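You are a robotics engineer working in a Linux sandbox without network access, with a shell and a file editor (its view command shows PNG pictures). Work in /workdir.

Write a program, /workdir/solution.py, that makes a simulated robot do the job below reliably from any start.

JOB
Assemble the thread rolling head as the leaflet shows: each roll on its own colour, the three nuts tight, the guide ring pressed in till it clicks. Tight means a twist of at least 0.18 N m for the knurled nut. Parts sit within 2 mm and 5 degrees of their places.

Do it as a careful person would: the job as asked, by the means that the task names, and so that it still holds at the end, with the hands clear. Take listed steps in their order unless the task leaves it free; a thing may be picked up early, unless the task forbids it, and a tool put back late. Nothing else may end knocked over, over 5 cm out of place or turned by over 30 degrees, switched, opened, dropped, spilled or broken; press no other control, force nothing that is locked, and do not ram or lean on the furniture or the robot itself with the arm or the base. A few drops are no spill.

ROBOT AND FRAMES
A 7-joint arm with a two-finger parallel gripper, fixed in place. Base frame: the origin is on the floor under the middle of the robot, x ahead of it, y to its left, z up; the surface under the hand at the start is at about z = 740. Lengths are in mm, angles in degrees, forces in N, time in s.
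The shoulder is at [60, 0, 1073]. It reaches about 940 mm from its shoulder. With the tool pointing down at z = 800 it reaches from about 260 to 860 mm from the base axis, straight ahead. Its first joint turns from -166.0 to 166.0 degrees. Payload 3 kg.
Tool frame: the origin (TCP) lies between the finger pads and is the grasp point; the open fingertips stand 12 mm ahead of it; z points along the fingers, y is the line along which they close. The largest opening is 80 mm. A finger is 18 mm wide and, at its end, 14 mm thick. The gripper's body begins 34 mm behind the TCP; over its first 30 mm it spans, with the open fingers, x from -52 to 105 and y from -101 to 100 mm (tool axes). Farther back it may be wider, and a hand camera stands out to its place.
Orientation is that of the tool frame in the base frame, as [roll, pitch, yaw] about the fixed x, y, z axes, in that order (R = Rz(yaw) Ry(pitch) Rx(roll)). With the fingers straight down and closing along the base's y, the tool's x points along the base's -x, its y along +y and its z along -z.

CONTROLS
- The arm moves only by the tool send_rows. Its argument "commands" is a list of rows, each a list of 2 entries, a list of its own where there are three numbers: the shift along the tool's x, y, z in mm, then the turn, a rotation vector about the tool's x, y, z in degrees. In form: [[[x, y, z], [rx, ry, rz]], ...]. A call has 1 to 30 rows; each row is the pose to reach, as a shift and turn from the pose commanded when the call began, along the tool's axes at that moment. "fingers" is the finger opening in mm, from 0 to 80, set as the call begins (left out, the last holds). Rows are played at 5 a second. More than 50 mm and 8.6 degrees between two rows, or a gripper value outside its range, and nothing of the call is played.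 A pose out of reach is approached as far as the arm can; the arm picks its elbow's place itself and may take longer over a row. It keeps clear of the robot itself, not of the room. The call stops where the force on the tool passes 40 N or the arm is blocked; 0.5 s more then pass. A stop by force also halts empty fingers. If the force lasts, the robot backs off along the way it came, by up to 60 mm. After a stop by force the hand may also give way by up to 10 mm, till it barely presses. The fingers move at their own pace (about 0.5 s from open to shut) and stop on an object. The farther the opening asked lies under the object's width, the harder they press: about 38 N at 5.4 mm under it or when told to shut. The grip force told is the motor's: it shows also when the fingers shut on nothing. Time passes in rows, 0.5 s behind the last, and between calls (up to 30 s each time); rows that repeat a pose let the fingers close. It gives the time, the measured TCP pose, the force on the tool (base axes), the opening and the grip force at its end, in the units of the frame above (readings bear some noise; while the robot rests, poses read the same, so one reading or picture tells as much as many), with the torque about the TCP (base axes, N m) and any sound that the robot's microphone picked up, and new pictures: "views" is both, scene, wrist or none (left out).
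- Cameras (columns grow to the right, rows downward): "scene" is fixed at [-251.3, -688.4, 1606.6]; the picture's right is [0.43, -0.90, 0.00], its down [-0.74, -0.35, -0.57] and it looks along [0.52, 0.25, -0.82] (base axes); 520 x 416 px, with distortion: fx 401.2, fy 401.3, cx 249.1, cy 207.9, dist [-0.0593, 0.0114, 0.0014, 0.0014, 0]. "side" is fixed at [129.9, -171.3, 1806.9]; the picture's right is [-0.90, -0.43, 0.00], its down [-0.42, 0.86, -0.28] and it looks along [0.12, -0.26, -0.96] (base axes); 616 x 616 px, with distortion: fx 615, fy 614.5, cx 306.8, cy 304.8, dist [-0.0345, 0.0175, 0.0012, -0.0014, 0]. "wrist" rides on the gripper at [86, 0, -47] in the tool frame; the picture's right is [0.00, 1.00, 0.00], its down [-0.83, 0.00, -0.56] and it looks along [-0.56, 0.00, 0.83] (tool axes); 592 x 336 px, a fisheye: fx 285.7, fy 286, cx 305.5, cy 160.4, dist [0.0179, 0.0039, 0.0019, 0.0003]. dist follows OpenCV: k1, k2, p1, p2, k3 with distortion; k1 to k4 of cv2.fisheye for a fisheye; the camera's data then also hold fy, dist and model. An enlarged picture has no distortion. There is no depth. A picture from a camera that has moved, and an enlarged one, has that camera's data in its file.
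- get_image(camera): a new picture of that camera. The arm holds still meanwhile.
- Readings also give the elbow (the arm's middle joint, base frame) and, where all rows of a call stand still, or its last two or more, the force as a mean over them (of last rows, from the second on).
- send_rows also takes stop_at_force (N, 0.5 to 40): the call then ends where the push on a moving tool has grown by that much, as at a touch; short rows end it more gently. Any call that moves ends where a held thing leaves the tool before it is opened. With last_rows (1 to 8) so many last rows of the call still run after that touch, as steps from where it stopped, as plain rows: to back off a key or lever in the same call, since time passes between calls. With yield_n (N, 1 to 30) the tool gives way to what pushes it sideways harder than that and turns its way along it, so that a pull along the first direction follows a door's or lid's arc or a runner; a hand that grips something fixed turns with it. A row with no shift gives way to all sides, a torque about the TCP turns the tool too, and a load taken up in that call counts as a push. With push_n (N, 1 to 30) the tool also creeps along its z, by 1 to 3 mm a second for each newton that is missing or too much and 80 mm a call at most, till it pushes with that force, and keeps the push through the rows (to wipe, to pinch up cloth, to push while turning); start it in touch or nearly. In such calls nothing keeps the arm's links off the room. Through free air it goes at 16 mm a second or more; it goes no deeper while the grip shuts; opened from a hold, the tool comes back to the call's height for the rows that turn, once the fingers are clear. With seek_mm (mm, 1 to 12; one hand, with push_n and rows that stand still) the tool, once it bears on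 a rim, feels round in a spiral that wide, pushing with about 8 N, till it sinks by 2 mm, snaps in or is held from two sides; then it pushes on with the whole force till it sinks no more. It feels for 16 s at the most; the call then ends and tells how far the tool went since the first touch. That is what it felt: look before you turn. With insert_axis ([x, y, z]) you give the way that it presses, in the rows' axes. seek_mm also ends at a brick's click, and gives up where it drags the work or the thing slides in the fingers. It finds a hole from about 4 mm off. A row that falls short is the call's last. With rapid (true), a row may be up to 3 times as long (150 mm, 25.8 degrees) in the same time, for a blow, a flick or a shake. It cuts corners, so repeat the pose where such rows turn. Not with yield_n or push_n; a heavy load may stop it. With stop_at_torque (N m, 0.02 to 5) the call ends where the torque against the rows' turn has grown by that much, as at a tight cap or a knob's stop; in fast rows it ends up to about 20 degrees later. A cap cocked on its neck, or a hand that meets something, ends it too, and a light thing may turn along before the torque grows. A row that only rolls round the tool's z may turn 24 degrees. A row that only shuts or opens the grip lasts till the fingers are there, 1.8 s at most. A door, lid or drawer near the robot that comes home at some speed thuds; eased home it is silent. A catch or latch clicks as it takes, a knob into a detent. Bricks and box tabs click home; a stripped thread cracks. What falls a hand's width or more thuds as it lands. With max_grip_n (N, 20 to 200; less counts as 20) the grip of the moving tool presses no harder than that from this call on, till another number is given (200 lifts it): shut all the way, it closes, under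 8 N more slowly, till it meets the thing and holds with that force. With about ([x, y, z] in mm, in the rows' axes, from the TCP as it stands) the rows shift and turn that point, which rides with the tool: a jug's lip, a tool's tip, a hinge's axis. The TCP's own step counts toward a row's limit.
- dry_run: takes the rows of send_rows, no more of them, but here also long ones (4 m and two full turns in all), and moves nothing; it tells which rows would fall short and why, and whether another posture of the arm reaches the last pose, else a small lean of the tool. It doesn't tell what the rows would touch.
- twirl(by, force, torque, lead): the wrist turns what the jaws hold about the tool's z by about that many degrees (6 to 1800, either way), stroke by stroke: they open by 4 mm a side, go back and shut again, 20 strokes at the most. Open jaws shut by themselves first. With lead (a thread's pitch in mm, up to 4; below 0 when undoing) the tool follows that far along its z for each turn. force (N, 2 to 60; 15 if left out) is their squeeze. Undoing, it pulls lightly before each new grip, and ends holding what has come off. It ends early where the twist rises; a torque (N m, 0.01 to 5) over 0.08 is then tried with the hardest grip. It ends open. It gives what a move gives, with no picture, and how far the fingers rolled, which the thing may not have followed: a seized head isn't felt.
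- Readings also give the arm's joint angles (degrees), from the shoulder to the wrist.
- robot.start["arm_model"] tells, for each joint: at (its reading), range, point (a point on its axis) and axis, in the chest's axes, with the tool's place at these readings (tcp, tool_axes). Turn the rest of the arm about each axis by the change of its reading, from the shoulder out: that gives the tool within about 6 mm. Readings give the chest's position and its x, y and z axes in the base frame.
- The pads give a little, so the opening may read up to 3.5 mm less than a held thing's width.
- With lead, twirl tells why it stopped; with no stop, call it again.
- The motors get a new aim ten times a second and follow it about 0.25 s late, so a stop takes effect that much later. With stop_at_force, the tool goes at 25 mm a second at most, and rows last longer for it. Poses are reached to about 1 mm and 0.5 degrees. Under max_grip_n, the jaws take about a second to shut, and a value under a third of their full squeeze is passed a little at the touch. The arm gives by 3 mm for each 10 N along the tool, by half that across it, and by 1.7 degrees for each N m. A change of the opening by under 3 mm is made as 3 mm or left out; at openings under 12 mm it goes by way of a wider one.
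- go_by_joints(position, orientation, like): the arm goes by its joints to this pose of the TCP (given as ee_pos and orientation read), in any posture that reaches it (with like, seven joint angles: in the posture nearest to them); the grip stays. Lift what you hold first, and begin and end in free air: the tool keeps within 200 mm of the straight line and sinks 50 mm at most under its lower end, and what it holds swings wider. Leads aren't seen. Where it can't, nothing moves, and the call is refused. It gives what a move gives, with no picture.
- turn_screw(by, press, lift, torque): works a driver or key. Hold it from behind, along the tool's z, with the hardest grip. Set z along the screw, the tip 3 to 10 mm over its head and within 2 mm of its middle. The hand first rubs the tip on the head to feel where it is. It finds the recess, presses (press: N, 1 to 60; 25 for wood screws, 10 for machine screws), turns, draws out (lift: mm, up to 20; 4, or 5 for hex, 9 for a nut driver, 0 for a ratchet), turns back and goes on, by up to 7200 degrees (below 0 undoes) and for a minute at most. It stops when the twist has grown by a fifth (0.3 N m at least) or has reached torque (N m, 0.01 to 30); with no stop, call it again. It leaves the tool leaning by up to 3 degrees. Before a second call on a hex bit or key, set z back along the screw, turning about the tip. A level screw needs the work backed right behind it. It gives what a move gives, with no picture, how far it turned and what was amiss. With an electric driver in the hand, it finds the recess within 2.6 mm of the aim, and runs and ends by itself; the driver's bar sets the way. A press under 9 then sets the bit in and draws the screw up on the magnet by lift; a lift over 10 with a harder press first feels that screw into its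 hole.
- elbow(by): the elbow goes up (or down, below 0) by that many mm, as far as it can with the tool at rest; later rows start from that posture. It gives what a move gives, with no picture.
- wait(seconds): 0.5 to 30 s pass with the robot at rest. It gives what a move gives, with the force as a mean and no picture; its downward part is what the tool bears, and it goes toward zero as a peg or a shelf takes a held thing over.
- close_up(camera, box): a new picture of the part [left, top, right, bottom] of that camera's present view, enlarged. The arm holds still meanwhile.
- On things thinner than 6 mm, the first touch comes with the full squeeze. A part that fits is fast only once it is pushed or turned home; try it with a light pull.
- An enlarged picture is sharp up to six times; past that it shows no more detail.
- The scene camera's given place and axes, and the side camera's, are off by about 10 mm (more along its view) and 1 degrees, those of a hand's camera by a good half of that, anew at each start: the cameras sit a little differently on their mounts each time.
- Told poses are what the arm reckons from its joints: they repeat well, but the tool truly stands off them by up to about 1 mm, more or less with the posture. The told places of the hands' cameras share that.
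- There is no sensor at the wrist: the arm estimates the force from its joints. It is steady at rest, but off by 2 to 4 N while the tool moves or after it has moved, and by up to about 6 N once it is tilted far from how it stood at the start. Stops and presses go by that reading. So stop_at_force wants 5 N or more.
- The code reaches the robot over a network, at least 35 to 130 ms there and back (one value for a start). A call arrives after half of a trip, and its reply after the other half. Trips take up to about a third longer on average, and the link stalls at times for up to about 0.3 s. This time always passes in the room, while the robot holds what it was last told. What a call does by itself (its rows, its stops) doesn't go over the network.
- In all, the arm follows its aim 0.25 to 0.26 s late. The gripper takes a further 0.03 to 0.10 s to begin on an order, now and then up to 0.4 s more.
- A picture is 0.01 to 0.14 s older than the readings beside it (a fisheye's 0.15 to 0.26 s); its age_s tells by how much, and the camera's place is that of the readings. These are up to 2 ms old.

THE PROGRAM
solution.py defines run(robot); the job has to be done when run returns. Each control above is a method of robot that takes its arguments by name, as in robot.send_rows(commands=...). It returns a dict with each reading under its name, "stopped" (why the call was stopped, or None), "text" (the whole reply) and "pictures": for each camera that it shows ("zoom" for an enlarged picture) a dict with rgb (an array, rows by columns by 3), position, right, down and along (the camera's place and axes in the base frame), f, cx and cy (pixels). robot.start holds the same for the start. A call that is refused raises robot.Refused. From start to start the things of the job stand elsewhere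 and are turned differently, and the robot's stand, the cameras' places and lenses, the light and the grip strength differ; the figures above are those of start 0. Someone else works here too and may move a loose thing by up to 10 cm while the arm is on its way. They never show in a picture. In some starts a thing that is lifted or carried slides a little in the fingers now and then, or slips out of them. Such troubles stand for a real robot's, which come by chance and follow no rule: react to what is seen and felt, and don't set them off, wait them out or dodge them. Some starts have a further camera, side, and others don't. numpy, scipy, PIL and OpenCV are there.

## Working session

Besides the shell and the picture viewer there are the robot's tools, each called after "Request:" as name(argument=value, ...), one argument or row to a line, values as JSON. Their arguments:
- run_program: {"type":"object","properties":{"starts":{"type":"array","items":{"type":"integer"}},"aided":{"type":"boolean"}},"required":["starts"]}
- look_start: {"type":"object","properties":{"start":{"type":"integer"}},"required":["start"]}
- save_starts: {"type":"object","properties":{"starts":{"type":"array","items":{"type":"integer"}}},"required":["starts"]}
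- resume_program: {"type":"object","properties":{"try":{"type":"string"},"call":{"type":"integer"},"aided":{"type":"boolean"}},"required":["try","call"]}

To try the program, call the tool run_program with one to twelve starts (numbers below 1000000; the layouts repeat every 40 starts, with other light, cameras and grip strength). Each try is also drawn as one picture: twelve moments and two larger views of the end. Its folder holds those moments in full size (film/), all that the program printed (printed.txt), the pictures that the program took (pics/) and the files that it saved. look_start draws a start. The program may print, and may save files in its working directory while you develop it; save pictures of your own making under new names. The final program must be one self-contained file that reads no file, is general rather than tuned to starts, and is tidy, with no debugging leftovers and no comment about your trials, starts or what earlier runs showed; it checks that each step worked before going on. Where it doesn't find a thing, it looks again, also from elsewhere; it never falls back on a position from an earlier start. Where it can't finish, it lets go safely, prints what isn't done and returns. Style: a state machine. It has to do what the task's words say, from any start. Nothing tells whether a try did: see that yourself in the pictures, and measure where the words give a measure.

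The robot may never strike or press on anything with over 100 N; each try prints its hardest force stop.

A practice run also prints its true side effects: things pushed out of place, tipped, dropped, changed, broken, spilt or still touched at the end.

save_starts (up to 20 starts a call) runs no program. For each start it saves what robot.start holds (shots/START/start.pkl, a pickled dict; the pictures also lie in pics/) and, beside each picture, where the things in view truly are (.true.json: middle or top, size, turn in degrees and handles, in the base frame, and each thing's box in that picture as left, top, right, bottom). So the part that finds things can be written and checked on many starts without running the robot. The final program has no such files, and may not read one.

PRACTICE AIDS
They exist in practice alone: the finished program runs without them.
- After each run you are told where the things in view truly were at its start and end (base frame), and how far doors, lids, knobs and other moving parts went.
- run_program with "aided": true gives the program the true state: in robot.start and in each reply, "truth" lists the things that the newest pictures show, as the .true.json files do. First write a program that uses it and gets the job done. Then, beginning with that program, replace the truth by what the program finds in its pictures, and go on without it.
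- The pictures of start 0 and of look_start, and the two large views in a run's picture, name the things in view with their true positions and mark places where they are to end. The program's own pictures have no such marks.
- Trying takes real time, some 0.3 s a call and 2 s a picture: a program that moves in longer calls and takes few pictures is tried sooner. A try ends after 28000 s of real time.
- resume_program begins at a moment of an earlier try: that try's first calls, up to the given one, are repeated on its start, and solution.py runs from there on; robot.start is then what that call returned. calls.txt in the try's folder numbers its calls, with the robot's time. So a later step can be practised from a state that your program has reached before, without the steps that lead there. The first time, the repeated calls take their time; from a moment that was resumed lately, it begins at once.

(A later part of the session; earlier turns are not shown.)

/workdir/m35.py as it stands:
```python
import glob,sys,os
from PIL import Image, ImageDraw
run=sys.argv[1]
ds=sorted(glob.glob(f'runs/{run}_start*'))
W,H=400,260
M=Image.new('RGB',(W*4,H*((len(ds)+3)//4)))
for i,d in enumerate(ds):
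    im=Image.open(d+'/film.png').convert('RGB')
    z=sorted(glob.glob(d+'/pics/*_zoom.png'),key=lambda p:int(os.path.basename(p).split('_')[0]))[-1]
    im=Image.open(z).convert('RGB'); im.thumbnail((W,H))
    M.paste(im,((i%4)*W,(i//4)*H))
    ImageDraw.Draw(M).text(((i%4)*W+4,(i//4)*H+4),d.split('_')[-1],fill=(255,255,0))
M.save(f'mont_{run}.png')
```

Request:
run_program(
  starts=[433,434,436,437,439,440,441,442,443,444,445,446],
)

```text
start 433: the program ran to its end; ended at 646 s after 282 calls; force stops 0; side effects: none; picture: runs/052_start433/film.png
truly, at the start (base frame, mm): roll spindle middle [309.0, 566.0, 763.0], turned -22.0 degrees; bronze bush middle [490.0, 74.0, 753.0], turned 160.0 degrees; red thread roll middle [451.0, 639.0, 753.0], turned -50.0 degrees; spacer sleeve middle [594.0, -96.0, 753.0], turned 108.0 degrees; roll spindle middle [387.0, 285.0, 763.0], turned 116.0 degrees; bronze bush middle [415.0, 372.0, 753.0], turned 131.0 degrees; yellow thread roll middle [234.0, 332.0, 753.0], turned -41.0 degrees; spacer sleeve middle [621.0, 334.0, 753.0], turned 141.0 degrees; roll spindle middle [306.0, 265.0, 763.0], turned -103.0 degrees; bronze bush middle [493.0, 512.0, 753.0], turned -47.0 degrees; blue thread roll middle [511.0, 436.0, 753.0], turned -53.0 degrees; spacer sleeve middle [357.0, 175.0, 753.0], turned 91.0 degrees; head plate middle [754.0, 140.0, 748.0], turned -148.0 degrees; knurled nut middle [778.0, -73.0, 748.0], turned 86.0 degrees; knurled nut middle [701.0, -33.0, 748.0], turned -142.0 degrees; knurled nut middle [609.0, 378.0, 748.0], turned 50.0 degrees
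truly, at the end (base frame, mm): roll spindle middle [515.0, 287.0, 819.0], turned -57.0 degrees; bronze bush middle [555.0, 246.0, 823.0], turned -179.0 degrees; red thread roll middle [451.0, 639.0, 753.0], turned -50.0 degrees; spacer sleeve middle [594.0, -96.0, 753.0], turned 108.0 degrees; roll spindle middle [500.0, 231.0, 820.0], turned 141.0 degrees; bronze bush middle [500.0, 231.0, 823.0], turned 126.0 degrees; yellow thread roll middle [234.0, 332.0, 753.0], turned -41.0 degrees; spacer sleeve middle [621.0, 334.0, 753.0], turned 141.0 degrees; roll spindle middle [555.0, 246.0, 819.0], turned -123.0 degrees; bronze bush middle [562.0, 573.0, 753.0], turned -48.0 degrees; blue thread roll middle [511.0, 436.0, 753.0], turned -53.0 degrees; spacer sleeve middle [357.0, 175.0, 753.0], turned 91.0 degrees; head plate middle [754.0, 140.0, 748.0], turned -148.0 degrees; knurled nut middle [778.0, -73.0, 748.0], turned 86.0 degrees; knurled nut middle [701.0, -33.0, 748.0], turned -142.0 degrees; knurled nut middle [609.0, 378.0, 748.0], turned 50.0 degrees
approach: the bronze bush is not where it was
approach: the arm falls short
approach: the arm falls short
approach: the arm falls short
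approach: the arm falls short
approach: the arm falls short
approach: the arm falls short
approach: the arm falls short
approach: the arm falls short
approach: the arm falls short
approach: the arm falls short
approach: the arm falls short
approach: the arm falls short
Not done; still to be fitted: bronze bush, red thread roll, blue thread roll, yellow thread roll, spacer sleeve, spacer sleeve, spacer sleeve, head plate, knurled nut, knurled nut, knurled nut, guide ring

start 434: the program ran to its end; ended at 900 s after 485 calls; force stops 0; side effects: none; picture: runs/052_start434/film.png
truly, at the start (base frame, mm): roll spindle middle [509.0, 579.0, 763.0], turned -37.0 degrees; bronze bush middle [677.0, 222.0, 753.0], turned 129.0 degrees; red thread roll middle [355.0, 727.0, 753.0], turned -135.0 degrees; spacer sleeve middle [739.0, 316.0, 753.0], turned 143.0 degrees; roll spindle middle [223.0, 413.0, 763.0], turned 98.0 degrees; bronze bush middle [257.0, 575.0, 753.0], turned 102.0 degrees; yellow thread roll middle [376.0, 407.0, 753.0], turned -26.0 degrees; spacer sleeve middle [884.0, 120.0, 753.0], turned -7.0 degrees; roll spindle middle [306.0, 440.0, 763.0], turned 113.0 degrees; bronze bush middle [499.0, 490.0, 753.0], turned -116.0 degrees; blue thread roll middle [350.0, 313.0, 753.0], turned 89.0 degrees; spacer sleeve middle [642.0, 270.0, 753.0], turned 174.0 degrees; head plate middle [649.0, 62.0, 748.0], turned -137.0 degrees; knurled nut middle [520.0, 216.0, 748.0], turned 174.0 degrees; knurled nut middle [810.0, -27.0, 748.0], turned -78.0 degrees; knurled nut middle [858.0, 218.0, 748.0], turned 160.0 degrees
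truly, at the end (base frame, mm): roll spindle middle [535.0, 337.0, 819.0], turned -52.0 degrees; bronze bush middle [535.0, 337.0, 823.0], turned -70.0 degrees; red thread roll middle [535.0, 337.0, 823.0], turned -140.0 degrees; spacer sleeve middle [595.0, 398.0, 823.0], turned 153.0 degrees; roll spindle middle [550.0, 393.0, 820.0], turned 68.0 degrees; bronze bush middle [550.0, 392.0, 823.0], turned 52.0 degrees; yellow thread roll middle [550.0, 392.0, 823.0], turned -21.0 degrees; spacer sleeve middle [509.0, 374.0, 823.0], turned 111.0 degrees; roll spindle middle [590.0, 352.0, 819.0], turned 88.0 degrees; bronze bush middle [591.0, 352.0, 823.0], turned -160.0 degrees; blue thread roll middle [591.0, 352.0, 823.0], turned 69.0 degrees; spacer sleeve middle [573.0, 310.0, 823.0], turned 126.0 degrees; head plate middle [561.0, 352.0, 845.0], turned -165.0 degrees; knurled nut middle [572.0, 310.0, 852.0], turned 156.0 degrees; knurled nut middle [508.0, 374.0, 852.0], turned -87.0 degrees; knurled nut middle [595.0, 397.0, 852.0], turned 130.0 degrees
approach: the bronze bush is not where it was
The head is assembled.

start 436: the program ran to its end; ended at 998 s after 513 calls; force stops 1, the hardest at 40 N; side effects: none; picture: runs/052_start436/film.png
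truly, at the start (base frame, mm): roll spindle middle [694.0, 240.0, 763.0], turned -176.0 degrees; bronze bush middle [383.0, 11.0, 753.0], turned 38.0 degrees; red thread roll middle [722.0, 372.0, 753.0], turned 96.0 degrees; spacer sleeve middle [536.0, 67.0, 753.0], turned 62.0 degrees; roll spindle middle [704.0, -31.0, 763.0], turned -125.0 degrees; bronze bush middle [415.0, 137.0, 753.0], turned -6.0 degrees; yellow thread roll middle [476.0, 123.0, 753.0], turned 69.0 degrees; spacer sleeve middle [358.0, -34.0, 753.0], turned -36.0 degrees; roll spindle middle [399.0, -46.0, 763.0], turned -24.0 degrees; bronze bush middle [430.0, 5.0, 753.0], turned 150.0 degrees; blue thread roll middle [643.0, 82.0, 753.0], turned 173.0 degrees; spacer sleeve middle [558.0, -148.0, 753.0], turned 173.0 degrees; head plate middle [676.0, -472.0, 748.0], turned 39.0 degrees; knurled nut middle [667.0, -222.0, 748.0], turned 67.0 degrees; knurled nut middle [844.0, -272.0, 748.0], turned 138.0 degrees; knurled nut middle [421.0, -367.0, 748.0], turned 88.0 degrees
truly, at the end (base frame, mm): roll spindle middle [566.0, -11.0, 819.0], turned 155.0 degrees; bronze bush middle [567.0, -68.0, 823.0], turned 18.0 degrees; red thread roll middle [517.0, -40.0, 823.0], turned 81.0 degrees; spacer sleeve middle [524.0, 5.0, 823.0], turned 172.0 degrees; roll spindle middle [567.0, -68.0, 819.0], turned -157.0 degrees; bronze bush middle [566.0, -11.0, 823.0], turned -50.0 degrees; yellow thread roll middle [567.0, -11.0, 823.0], turned 39.0 degrees; spacer sleeve middle [602.0, -39.0, 823.0], turned -68.0 degrees; roll spindle middle [517.0, -40.0, 819.0], turned -23.0 degrees; bronze bush middle [517.0, -40.0, 823.0], turned -130.0 degrees; blue thread roll middle [566.0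, -68.0, 823.0], turned 168.0 degrees; spacer sleeve middle [524.0, -85.0, 823.0], turned 120.0 degrees; head plate middle [545.0, -32.0, 845.0], turned 30.0 degrees; knurled nut middle [524.0, -85.0, 852.0], turned 59.0 degrees; knurled nut middle [524.0, 5.0, 852.0], turned 38.0 degrees; knurled nut middle [602.0, -40.0, 852.0], turned 99.0 degrees
approach: the arm falls short
The head is assembled.

start 437: the program ran to its end; ended at 1224 s after 617 calls; force stops 0; side effects: none; picture: runs/052_start437/film.png
truly, at the start (base frame, mm): roll spindle middle [438.0, 21.0, 763.0], turned 131.0 degrees; bronze bush middle [479.0, 128.0, 753.0], turned -121.0 degrees; red thread roll middle [634.0, 189.0, 753.0], turned -86.0 degrees; spacer sleeve middle [326.0, -469.0, 753.0], turned 173.0 degrees; roll spindle middle [340.0, 182.0, 763.0], turned -146.0 degrees; bronze bush middle [478.0, 52.0, 753.0], turned -97.0 degrees; yellow thread roll middle [416.0, 151.0, 753.0], turned -54.0 degrees; spacer sleeve middle [357.0, 26.0, 753.0], turned 66.0 degrees; roll spindle middle [303.0, -29.0, 763.0], turned 96.0 degrees; bronze bush middle [471.0, 244.0, 753.0], turned -177.0 degrees; blue thread roll middle [329.0, -152.0, 753.0], turned 66.0 degrees; spacer sleeve middle [425.0, -299.0, 753.0], turned 141.0 degrees; head plate middle [596.0, -329.0, 748.0], turned -77.0 degrees; knurled nut middle [330.0, -248.0, 748.0], turned -38.0 degrees; knurled nut middle [529.0, -440.0, 748.0], turned -62.0 degrees; knurled nut middle [415.0, -407.0, 748.0], turned -165.0 degrees
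truly, at the end (base frame, mm): roll spindle middle [516.0, -111.0, 819.0], turned 103.0 degrees; bronze bush middle [517.0, -169.0, 823.0], turned -156.0 degrees; red thread roll middle [467.0, -140.0, 823.0], turned -87.0 degrees; spacer sleeve middle [474.0, -95.0, 823.0], turned -27.0 degrees; roll spindle middle [517.0, -169.0, 819.0], turned 159.0 degrees; bronze bush middle [467.0, -140.0, 823.0], turned -68.0 degrees; yellow thread roll middle [516.0, -111.0, 823.0], turned -59.0 degrees; spacer sleeve middle [552.0, -140.0, 823.0], turned 23.0 degrees; roll spindle middle [467.0, -140.0, 819.0], turned 173.0 degrees; bronze bush middle [516.0, -111.0, 823.0], turned -38.0 degrees; blue thread roll middle [517.0, -169.0, 823.0], turned 55.0 degrees; spacer sleeve middle [474.0, -186.0, 823.0], turned 2.0 degrees; head plate middle [509.0, -140.0, 845.0], turned -90.0 degrees; knurled nut middle [474.0, -185.0, 852.0], turned -35.0 degrees; knurled nut middle [552.0, -140.0, 852.0], turned 64.0 degrees; knurled nut middle [474.0, -95.0, 852.0], turned -84.0 degrees
carry: stopped in row 4: the held thing left the tool; the commanded pose is now the measured one
carry: stopped in row 7: the held thing left the tool; the commanded pose is now the measured one
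carry: stopped in row 4: the held thing left the tool; the commanded pose is now the measured one
The head is assembled.

start 439: the program ran to its end; ended at 873 s after 466 calls; force stops 0; side effects: none; picture: runs/052_start439/film.png
truly, at the start (base frame, mm): roll spindle middle [211.0, 487.0, 763.0], turned -166.0 degrees; bronze bush middle [541.0, 472.0, 753.0], turned -46.0 degrees; red thread roll middle [349.0, 277.0, 753.0], turned 126.0 degrees; spacer sleeve middle [619.0, 405.0, 753.0], turned 126.0 degrees; roll spindle middle [372.0, 490.0, 763.0], turned 14.0 degrees; bronze bush middle [355.0, 365.0, 753.0], turned 85.0 degrees; yellow thread roll middle [149.0, 447.0, 753.0], turned -129.0 degrees; spacer sleeve middle [613.0, -3.0, 753.0], turned 175.0 degrees; roll spindle middle [455.0, 429.0, 763.0], turned -29.0 degrees; bronze bush middle [292.0, 651.0, 753.0], turned 152.0 degrees; blue thread roll middle [406.0, 175.0, 753.0], turned 82.0 degrees; spacer sleeve middle [596.0, -38.0, 753.0], turned 63.0 degrees; head plate middle [689.0, 248.0, 748.0], turned 67.0 degrees; knurled nut middle [485.0, 95.0, 748.0], turned 133.0 degrees; knurled nut middle [563.0, 48.0, 748.0], turned 27.0 degrees; knurled nut middle [626.0, 113.0, 748.0], turned 20.0 degrees
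truly, at the end (base frame, mm): roll spindle middle [515.0, 357.0, 820.0], turned 159.0 degrees; bronze bush middle [555.0, 317.0, 823.0], turned -69.0 degrees; red thread roll middle [500.0, 303.0, 823.0], turned 171.0 degrees; spacer sleeve middle [537.0, 276.0, 823.0], turned 16.0 degrees; roll spindle middle [555.0, 317.0, 820.0], turned -11.0 degrees; bronze bush middle [500.0, 302.0, 823.0], turned -148.0 degrees; yellow thread roll middle [514.0, 357.0, 823.0], turned -134.0 degrees; spacer sleeve middle [560.0, 362.0, 823.0], turned -160.0 degrees; roll spindle middle [500.0, 302.0, 820.0], turned 43.0 degrees; bronze bush middle [514.0, 357.0, 823.0], turned 102.0 degrees; blue thread roll middle [555.0, 318.0, 823.0], turned 82.0 degrees; spacer sleeve middle [473.0, 339.0, 823.0], turned 33.0 degrees; head plate middle [514.0, 328.0, 845.0], turned 75.0 degrees; knurled nut middle [537.0, 275.0, 852.0], turned 127.0 degrees; knurled nut middle [473.0, 339.0, 852.0], turned 11.0 degrees; knurled nut middle [560.0, 362.0, 852.0], turned 17.0 degrees
carry: stopped in row 4: the held thing left the tool; the commanded pose is now the measured one
The head is assembled.

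start 440: the program ran to its end; ended at 948 s after 496 calls; force stops 0; side effects: none; picture: runs/052_start440/film.png
truly, at the start (base frame, mm): roll spindle middle [525.0, -423.0, 763.0], turned 14.0 degrees; bronze bush middle [395.0, -532.0, 753.0], turned 31.0 degrees; red thread roll middle [183.0, -311.0, 753.0], turned 100.0 degrees; spacer sleeve middle [153.0, -491.0, 753.0], turned 92.0 degrees; roll spindle middle [560.0, -116.0, 763.0], turned -8.0 degrees; bronze bush middle [328.0, -564.0, 753.0], turned 53.0 degrees; yellow thread roll middle [380.0, -182.0, 753.0], turned 165.0 degrees; spacer sleeve middle [-29.0, -533.0, 753.0], turned 85.0 degrees; roll spindle middle [419.0, -493.0, 763.0], turned 48.0 degrees; bronze bush middle [497.0, -230.0, 753.0], turned 173.0 degrees; blue thread roll middle [279.0, -262.0, 753.0], turned -169.0 degrees; spacer sleeve middle [201.0, -588.0, 753.0], turned -144.0 degrees; head plate middle [122.0, -676.0, 748.0], turned 62.0 degrees; knurled nut middle [139.0, -542.0, 748.0], turned 119.0 degrees; knurled nut middle [-81.0, -567.0, 748.0], turned 178.0 degrees; knurled nut middle [199.0, -748.0, 748.0], turned 99.0 degrees
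truly, at the end (base frame, mm): roll spindle middle [246.0, -485.0, 820.0], turned -11.0 degrees; bronze bush middle [246.0, -485.0, 823.0], turned 56.0 degrees; red thread roll middle [231.0, -430.0, 823.0], turned 65.0 degrees; spacer sleeve middle [204.0, -466.0, 823.0], turned -174.0 degrees; roll spindle middle [287.0, -444.0, 820.0], turned -58.0 degrees; bronze bush middle [231.0, -430.0, 823.0], turned -172.0 degrees; yellow thread roll middle [288.0, -444.0, 823.0], turned 160.0 degrees; spacer sleeve middle [268.0, -402.0, 823.0], turned -120.0 degrees; roll spindle middle [231.0, -429.0, 820.0], turned 64.0 degrees; bronze bush middle [287.0, -444.0, 823.0], turned 133.0 degrees; blue thread roll middle [247.0, -485.0, 823.0], turned 176.0 degrees; spacer sleeve middle [291.0, -489.0, 823.0], turned 136.0 degrees; head plate middle [247.0, -455.0, 845.0], turned 105.0 degrees; knurled nut middle [204.0, -466.0, 852.0], turned 58.0 degrees; knurled nut middle [268.0, -402.0, 852.0], turned -176.0 degrees; knurled nut middle [291.0, -489.0, 852.0], turned 97.0 degrees
The head is assembled.

start 441: the program ran to its end; ended at 1152 s after 590 calls; force stops 1, the hardest at 40 N; side effects: none; picture: runs/052_start441/film.png
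truly, at the start (base frame, mm): roll spindle middle [557.0, 522.0, 763.0], turned -33.0 degrees; bronze bush middle [272.0, 430.0, 753.0], turned 153.0 degrees; red thread roll middle [264.0, 511.0, 753.0], turned 117.0 degrees; spacer sleeve middle [604.0, 200.0, 753.0], turned 10.0 degrees; roll spindle middle [410.0, 738.0, 763.0], turned 42.0 degrees; bronze bush middle [224.0, 612.0, 753.0], turned 77.0 degrees; yellow thread roll middle [132.0, 591.0, 753.0], turned -23.0 degrees; spacer sleeve middle [489.0, 134.0, 753.0], turned -167.0 degrees; roll spindle middle [188.0, 647.0, 763.0], turned -161.0 degrees; bronze bush middle [334.0, 709.0, 753.0], turned -70.0 degrees; blue thread roll middle [195.0, 405.0, 753.0], turned -89.0 degrees; spacer sleeve middle [597.0, 305.0, 753.0], turned -40.0 degrees; head plate middle [340.0, 236.0, 748.0], turned 79.0 degrees; knurled nut middle [656.0, 54.0, 748.0], turned 94.0 degrees; knurled nut middle [690.0, 159.0, 748.0], turned -152.0 degrees; knurled nut middle [627.0, 360.0, 748.0], turned -110.0 degrees
truly, at the end (base frame, mm): roll spindle middle [429.0, 373.0, 820.0], turned -63.0 degrees; bronze bush middle [429.0, 372.0, 823.0], turned 148.0 degrees; red thread roll middle [429.0, 372.0, 823.0], turned 132.0 degrees; spacer sleeve middle [466.0, 345.0, 823.0], turned 104.0 degrees; roll spindle middle [444.0, 428.0, 820.0], turned -98.0 degrees; bronze bush middle [485.0, 387.0, 823.0], turned 27.0 degrees; yellow thread roll middle [444.0, 427.0, 823.0], turned -43.0 degrees; spacer sleeve middle [490.0, 432.0, 823.0], turned -150.0 degrees; roll spindle middle [484.0, 388.0, 820.0], turned 74.0 degrees; bronze bush middle [444.0, 427.0, 823.0], turned -116.0 degrees; blue thread roll middle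 [485.0, 387.0, 823.0], turned -134.0 degrees; spacer sleeve middle [403.0, 410.0, 823.0], turned 179.0 degrees; head plate middle [444.0, 398.0, 845.0], turned 75.0 degrees; knurled nut middle [489.0, 433.0, 852.0], turned 104.0 degrees; knurled nut middle [466.0, 346.0, 852.0], turned -157.0 degrees; knurled nut middle [402.0, 409.0, 852.0], turned 135.0 degrees
relay: stopped in row 6: the held thing left the tool; the commanded pose is now the measured one
carry: stopped in row 16: the held thing left the tool; the commanded pose is now the measured one
grip: the fingers do not hold the roll spindle
approach: the spacer sleeve is not where it was
The head is assembled.

start 442: the program ran to its end; ended at 853 s after 466 calls; force stops 0; side effects: none; picture: runs/052_start442/film.png
truly, at the start (base frame, mm): roll spindle middle [306.0, 178.0, 763.0], turned 92.0 degrees; bronze bush middle [568.0, 156.0, 753.0], turned -17.0 degrees; red thread roll middle [469.0, 453.0, 753.0], turned 73.0 degrees; spacer sleeve middle [335.0, 248.0, 753.0], turned 162.0 degrees; roll spindle middle [323.0, 379.0, 763.0], turned 163.0 degrees; bronze bush middle [255.0, 433.0, 753.0], turned -30.0 degrees; yellow thread roll middle [192.0, 411.0, 753.0], turned -23.0 degrees; spacer sleeve middle [808.0, 236.0, 753.0], turned -97.0 degrees; roll spindle middle [201.0, 557.0, 763.0], turned -126.0 degrees; bronze bush middle [224.0, 635.0, 753.0], turned -21.0 degrees; blue thread roll middle [287.0, 324.0, 753.0], turned 125.0 degrees; spacer sleeve middle [716.0, 103.0, 753.0], turned -41.0 degrees; head plate middle [748.0, -34.0, 748.0], turned -27.0 degrees; knurled nut middle [725.0, 297.0, 748.0], turned -12.0 degrees; knurled nut middle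 [587.0, -28.0, 748.0], turned 69.0 degrees; knurled nut middle [615.0, 94.0, 748.0], turned 39.0 degrees
truly, at the end (base frame, mm): roll spindle middle [520.0, 282.0, 819.0], turned 70.0 degrees; bronze bush middle [465.0, 267.0, 823.0], turned 3.0 degrees; red thread roll middle [465.0, 267.0, 823.0], turned 98.0 degrees; spacer sleeve middle [501.0, 240.0, 823.0], turned -143.0 degrees; roll spindle middle [465.0, 267.0, 820.0], turned 153.0 degrees; bronze bush middle [520.0, 282.0, 823.0], turned -65.0 degrees; yellow thread roll middle [479.0, 322.0, 823.0], turned -33.0 degrees; spacer sleeve middle [437.0, 304.0, 823.0], turned 28.0 degrees; roll spindle middle [479.0, 322.0, 819.0], turned -168.0 degrees; bronze bush middle [479.0, 322.0, 823.0], turned -69.0 degrees; blue thread roll middle [520.0, 282.0, 823.0], turned 94.0 degrees; spacer sleeve middle [525.0, 327.0, 823.0], turned -27.0 degrees; head plate middle [494.0, 296.0, 845.0], turned -46.0 degrees; knurled nut middle [501.0, 240.0, 852.0], turned 156.0 degrees; knurled nut middle [438.0, 303.0, 852.0], turned 57.0 degrees; knurled nut middle [525.0, 327.0, 852.0], turned 52.0 degrees
approach: the knurled nut is not where it was
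The head is assembled.

start 443: the program ran to its end; ended at 1292 s after 651 calls; force stops 0; side effects: none; picture: runs/052_start443/film.png
truly, at the start (base frame, mm): roll spindle middle [283.0, 224.0, 763.0], turned 81.0 degrees; bronze bush middle [266.0, 309.0, 753.0], turned -68.0 degrees; red thread roll middle [490.0, 442.0, 753.0], turned 154.0 degrees; spacer sleeve middle [481.0, 38.0, 753.0], turned 131.0 degrees; roll spindle middle [409.0, 380.0, 763.0], turned 137.0 degrees; bronze bush middle [206.0, 433.0, 753.0], turned -55.0 degrees; yellow thread roll middle [136.0, 491.0, 753.0], turned -81.0 degrees; spacer sleeve middle [547.0, 163.0, 753.0], turned 110.0 degrees; roll spindle middle [300.0, 409.0, 763.0], turned 72.0 degrees; bronze bush middle [240.0, 405.0, 753.0], turned -142.0 degrees; blue thread roll middle [597.0, 349.0, 753.0], turned 117.0 degrees; spacer sleeve middle [574.0, 219.0, 753.0], turned 115.0 degrees; head plate middle [611.0, 95.0, 748.0], turned -47.0 degrees; knurled nut middle [754.0, 152.0, 748.0], turned 55.0 degrees; knurled nut middle [738.0, -84.0, 748.0], turned 128.0 degrees; knurled nut middle [868.0, 118.0, 748.0], turned 106.0 degrees
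truly, at the end (base frame, mm): roll spindle middle [520.0, 281.0, 820.0], turned 66.0 degrees; bronze bush middle [465.0, 266.0, 823.0], turned -38.0 degrees; red thread roll middle [465.0, 266.0, 823.0], turned -172.0 degrees; spacer sleeve middle [501.0, 239.0, 823.0], turned -149.0 degrees; roll spindle middle [464.0, 266.0, 819.0], turned -148.0 degrees; bronze bush middle [479.0, 322.0, 823.0], turned -105.0 degrees; yellow thread roll middle [479.0, 322.0, 823.0], turned -91.0 degrees; spacer sleeve middle [438.0, 303.0, 823.0], turned 61.0 degrees; roll spindle middle [479.0, 322.0, 820.0], turned 0.0 degrees; bronze bush middle [520.0, 281.0, 823.0], turned -178.0 degrees; blue thread roll middle [520.0, 281.0, 823.0], turned -48.0 degrees; spacer sleeve middle [525.0, 326.0, 823.0], turned -179.0 degrees; head plate middle [495.0, 296.0, 845.0], turned -45.0 degrees; knurled nut middle [501.0, 240.0, 852.0], turned 48.0 degrees; knurled nut middle [525.0, 327.0, 852.0], turned -101.0 degrees; knurled nut middle [438.0, 303.0, 852.0], turned 173.0 degrees
carry: stopped in row 4: the held thing left the tool; the commanded pose is now the measured one
carry: stopped in row 6: the held thing left the tool; the commanded pose is now the measured one
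carry: stopped in row 5: the held thing left the tool; the commanded pose is now the measured one
carry: stopped in row 4: the held thing left the tool; the commanded pose is now the measured one
The head is assembled.

start 444: the program ran to its end; ended at 1099 s after 561 calls; force stops 0; side effects: none; picture: runs/052_start444/film.png
truly, at the start (base frame, mm): roll spindle middle [375.0, 380.0, 763.0], turned -99.0 degrees; bronze bush middle [261.0, 416.0, 753.0], turned 176.0 degrees; red thread roll middle [383.0, 216.0, 753.0], turned -178.0 degrees; spacer sleeve middle [608.0, 30.0, 753.0], turned 163.0 degrees; roll spindle middle [239.0, 520.0, 763.0], turned 67.0 degrees; bronze bush middle [339.0, 520.0, 753.0], turned 58.0 degrees; yellow thread roll middle [459.0, 308.0, 753.0], turned 167.0 degrees; spacer sleeve middle [798.0, 218.0, 753.0], turned -74.0 degrees; roll spindle middle [722.0, 120.0, 763.0], turned -53.0 degrees; bronze bush middle [530.0, 374.0, 753.0], turned -69.0 degrees; blue thread roll middle [319.0, 342.0, 753.0], turned -122.0 degrees; spacer sleeve middle [798.0, 276.0, 753.0], turned -151.0 degrees; head plate middle [930.0, 153.0, 748.0], turned -114.0 degrees; knurled nut middle [591.0, 106.0, 748.0], turned -69.0 degrees; knurled nut middle [798.0, 73.0, 748.0], turned -81.0 degrees; knurled nut middle [737.0, 194.0, 748.0], turned 29.0 degrees
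truly, at the end (base frame, mm): roll spindle middle [626.0, 246.0, 819.0], turned -124.0 degrees; bronze bush middle [571.0, 231.0, 823.0], turned 22.0 degrees; red thread roll middle [571.0, 232.0, 823.0], turned -153.0 degrees; spacer sleeve middle [543.0, 268.0, 823.0], turned -58.0 degrees; roll spindle middle [586.0, 287.0, 820.0], turned 28.0 degrees; bronze bush middle [585.0, 287.0, 823.0], turned 140.0 degrees; yellow thread roll middle [585.0, 287.0, 823.0], turned -122.0 degrees; spacer sleeve middle [630.0, 292.0, 823.0], turned -63.0 degrees; roll spindle middle [571.0, 231.0, 819.0], turned -28.0 degrees; bronze bush middle [626.0, 246.0, 823.0], turned -78.0 degrees; blue thread roll middle [627.0, 246.0, 823.0], turned -152.0 degrees; spacer sleeve middle [607.0, 205.0, 823.0], turned -86.0 degrees; head plate middle [586.0, 257.0, 845.0], turned 75.0 degrees; knurled nut middle [607.0, 204.0, 852.0], turned -92.0 degrees; knurled nut middle [544.0, 268.0, 852.0], turned 32.0 degrees; knurled nut middle [631.0, 291.0, 852.0], turned -70.0 degrees
carry: stopped in row 12: the held thing left the tool; the commanded pose is now the measured one
carry: stopped in row 6: the held thing left the tool; the commanded pose is now the measured one
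carry: stopped in row 4: the held thing left the tool; the commanded pose is now the measured one
The head is assembled.

start 445: the program ran to its end; ended at 838 s after 452 calls; force stops 0; side effects: none; picture: runs/052_start445/film.png
truly, at the start (base frame, mm): roll spindle middle [377.0, 430.0, 763.0], turned 107.0 degrees; bronze bush middle [559.0, 2.0, 753.0], turned -178.0 degrees; red thread roll middle [150.0, 395.0, 753.0], turned -86.0 degrees; spacer sleeve middle [678.0, 283.0, 753.0], turned 130.0 degrees; roll spindle middle [479.0, 354.0, 763.0], turned 66.0 degrees; bronze bush middle [548.0, 413.0, 753.0], turned 13.0 degrees; yellow thread roll middle [357.0, 227.0, 753.0], turned 135.0 degrees; spacer sleeve middle [788.0, 22.0, 753.0], turned -97.0 degrees; roll spindle middle [424.0, 251.0, 763.0], turned -125.0 degrees; bronze bush middle [337.0, 572.0, 753.0], turned 86.0 degrees; blue thread roll middle [599.0, 345.0, 753.0], turned -16.0 degrees; spacer sleeve middle [720.0, -194.0, 753.0], turned 37.0 degrees; head plate middle [715.0, 164.0, 748.0], turned -136.0 degrees; knurled nut middle [652.0, 24.0, 748.0], turned 51.0 degrees; knurled nut middle [803.0, -82.0, 748.0], turned 132.0 degrees; knurled nut middle [662.0, -109.0, 748.0], turned 8.0 degrees
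truly, at the end (base frame, mm): roll spindle middle [550.0, 251.0, 819.0], turned 83.0 degrees; bronze bush middle [590.0, 211.0, 823.0], turned -148.0 degrees; red thread roll middle [535.0, 196.0, 823.0], turned 164.0 degrees; spacer sleeve middle [572.0, 169.0, 823.0], turned 29.0 degrees; roll spindle middle [591.0, 211.0, 819.0], turned 26.0 degrees; bronze bush middle [535.0, 196.0, 823.0], turned -67.0 degrees; yellow thread roll middle [550.0, 251.0, 823.0], turned 167.0 degrees; spacer sleeve middle [595.0, 257.0, 823.0], turned -72.0 degrees; roll spindle middle [535.0, 196.0, 819.0], turned -105.0 degrees; bronze bush middle [550.0, 252.0, 823.0], turned 46.0 degrees; blue thread roll middle [590.0, 210.0, 823.0], turned 178.0 degrees; spacer sleeve middle [508.0, 232.0, 823.0], turned 17.0 degrees; head plate middle [560.0, 211.0, 845.0], turned -165.0 degrees; knurled nut middle [572.0, 169.0, 852.0], turned 51.0 degrees; knurled nut middle [508.0, 233.0, 852.0], turned 122.0 degrees; knurled nut middle [595.0, 256.0, 852.0], turned 12.0 degrees
The head is assembled.

start 446: the program ran to its end; ended at 925 s after 493 calls; force stops 0; side effects: none; picture: runs/052_start446/film.png
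truly, at the start (base frame, mm): roll spindle middle [453.0, -67.0, 763.0], turned -137.0 degrees; bronze bush middle [538.0, 193.0, 753.0], turned -102.0 degrees; red thread roll middle [301.0, -164.0, 753.0], turned 5.0 degrees; spacer sleeve middle [413.0, -421.0, 753.0], turned -79.0 degrees; roll spindle middle [477.0, 118.0, 763.0], turned -123.0 degrees; bronze bush middle [624.0, -25.0, 753.0], turned 0.0 degrees; yellow thread roll middle [308.0, -53.0, 753.0], turned 6.0 degrees; spacer sleeve middle [318.0, -498.0, 753.0], turned 149.0 degrees; roll spindle middle [539.0, -61.0, 763.0], turned 3.0 degrees; bronze bush middle [364.0, -92.0, 753.0], turned -140.0 degrees; blue thread roll middle [630.0, -230.0, 753.0], turned 75.0 degrees; spacer sleeve middle [642.0, -523.0, 753.0], turned 128.0 degrees; head plate middle [593.0, -414.0, 748.0], turned -99.0 degrees; knurled nut middle [401.0, -359.0, 748.0], turned -37.0 degrees; knurled nut middle [728.0, -521.0, 748.0], turned -68.0 degrees; knurled nut middle [493.0, -330.0, 748.0], turned 109.0 degrees
truly, at the end (base frame, mm): roll spindle middle [467.0, -190.0, 820.0], turned -72.0 degrees; bronze bush middle [516.0, -162.0, 823.0], turned -146.0 degrees; red thread roll middle [467.0, -190.0, 823.0], turned 0.0 degrees; spacer sleeve middle [474.0, -235.0, 823.0], turned 12.0 degrees; roll spindle middle [516.0, -161.0, 819.0], turned -159.0 degrees; bronze bush middle [516.0, -219.0, 823.0], turned -9.0 degrees; yellow thread roll middle [516.0, -161.0, 823.0], turned 15.0 degrees; spacer sleeve middle [552.0, -190.0, 823.0], turned -165.0 degrees; roll spindle middle [517.0, -218.0, 819.0], turned 93.0 degrees; bronze bush middle [467.0, -190.0, 823.0], turned 133.0 degrees; blue thread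 roll middle [516.0, -219.0, 823.0], turned -55.0 degrees; spacer sleeve middle [474.0, -145.0, 823.0], turned 102.0 degrees; head plate middle [508.0, -189.0, 845.0], turned -90.0 degrees; knurled nut middle [552.0, -190.0, 852.0], turned -42.0 degrees; knurled nut middle [474.0, -145.0, 852.0], turned -130.0 degrees; knurled nut middle [474.0, -235.0, 852.0], turned 10.0 degrees
The head is assembled.
```

```bash
cd /workdir && cmp solution.py final_4.py && echo same; python3 m35.py 052; ls runs | tail -15; cat runs/052_start433/printed.txt; wc -l solution.py
```

```text
same
050_start425
050_start430
051_start435
052_start433
052_start434
052_start436
052_start437
052_start439
052_start440
052_start441
052_start442
052_start443
052_start444
052_start445
052_start446
approach: the bronze bush is not where it was
approach: the arm falls short
approach: the arm falls short
approach: the arm falls short
approach: the arm falls short
approach: the arm falls short
approach: the arm falls short
approach: the arm falls short
approach: the arm falls short
approach: the arm falls short
approach: the arm falls short
approach: the arm falls short
approach: the arm falls short
Not done; still to be fitted: bronze bush, red thread roll, blue thread roll, yellow thread roll, spacer sleeve, spacer sleeve, spacer sleeve, head plate, knurled nut, knurled nut, knurled nut, guide ring
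1949 solution.py
```

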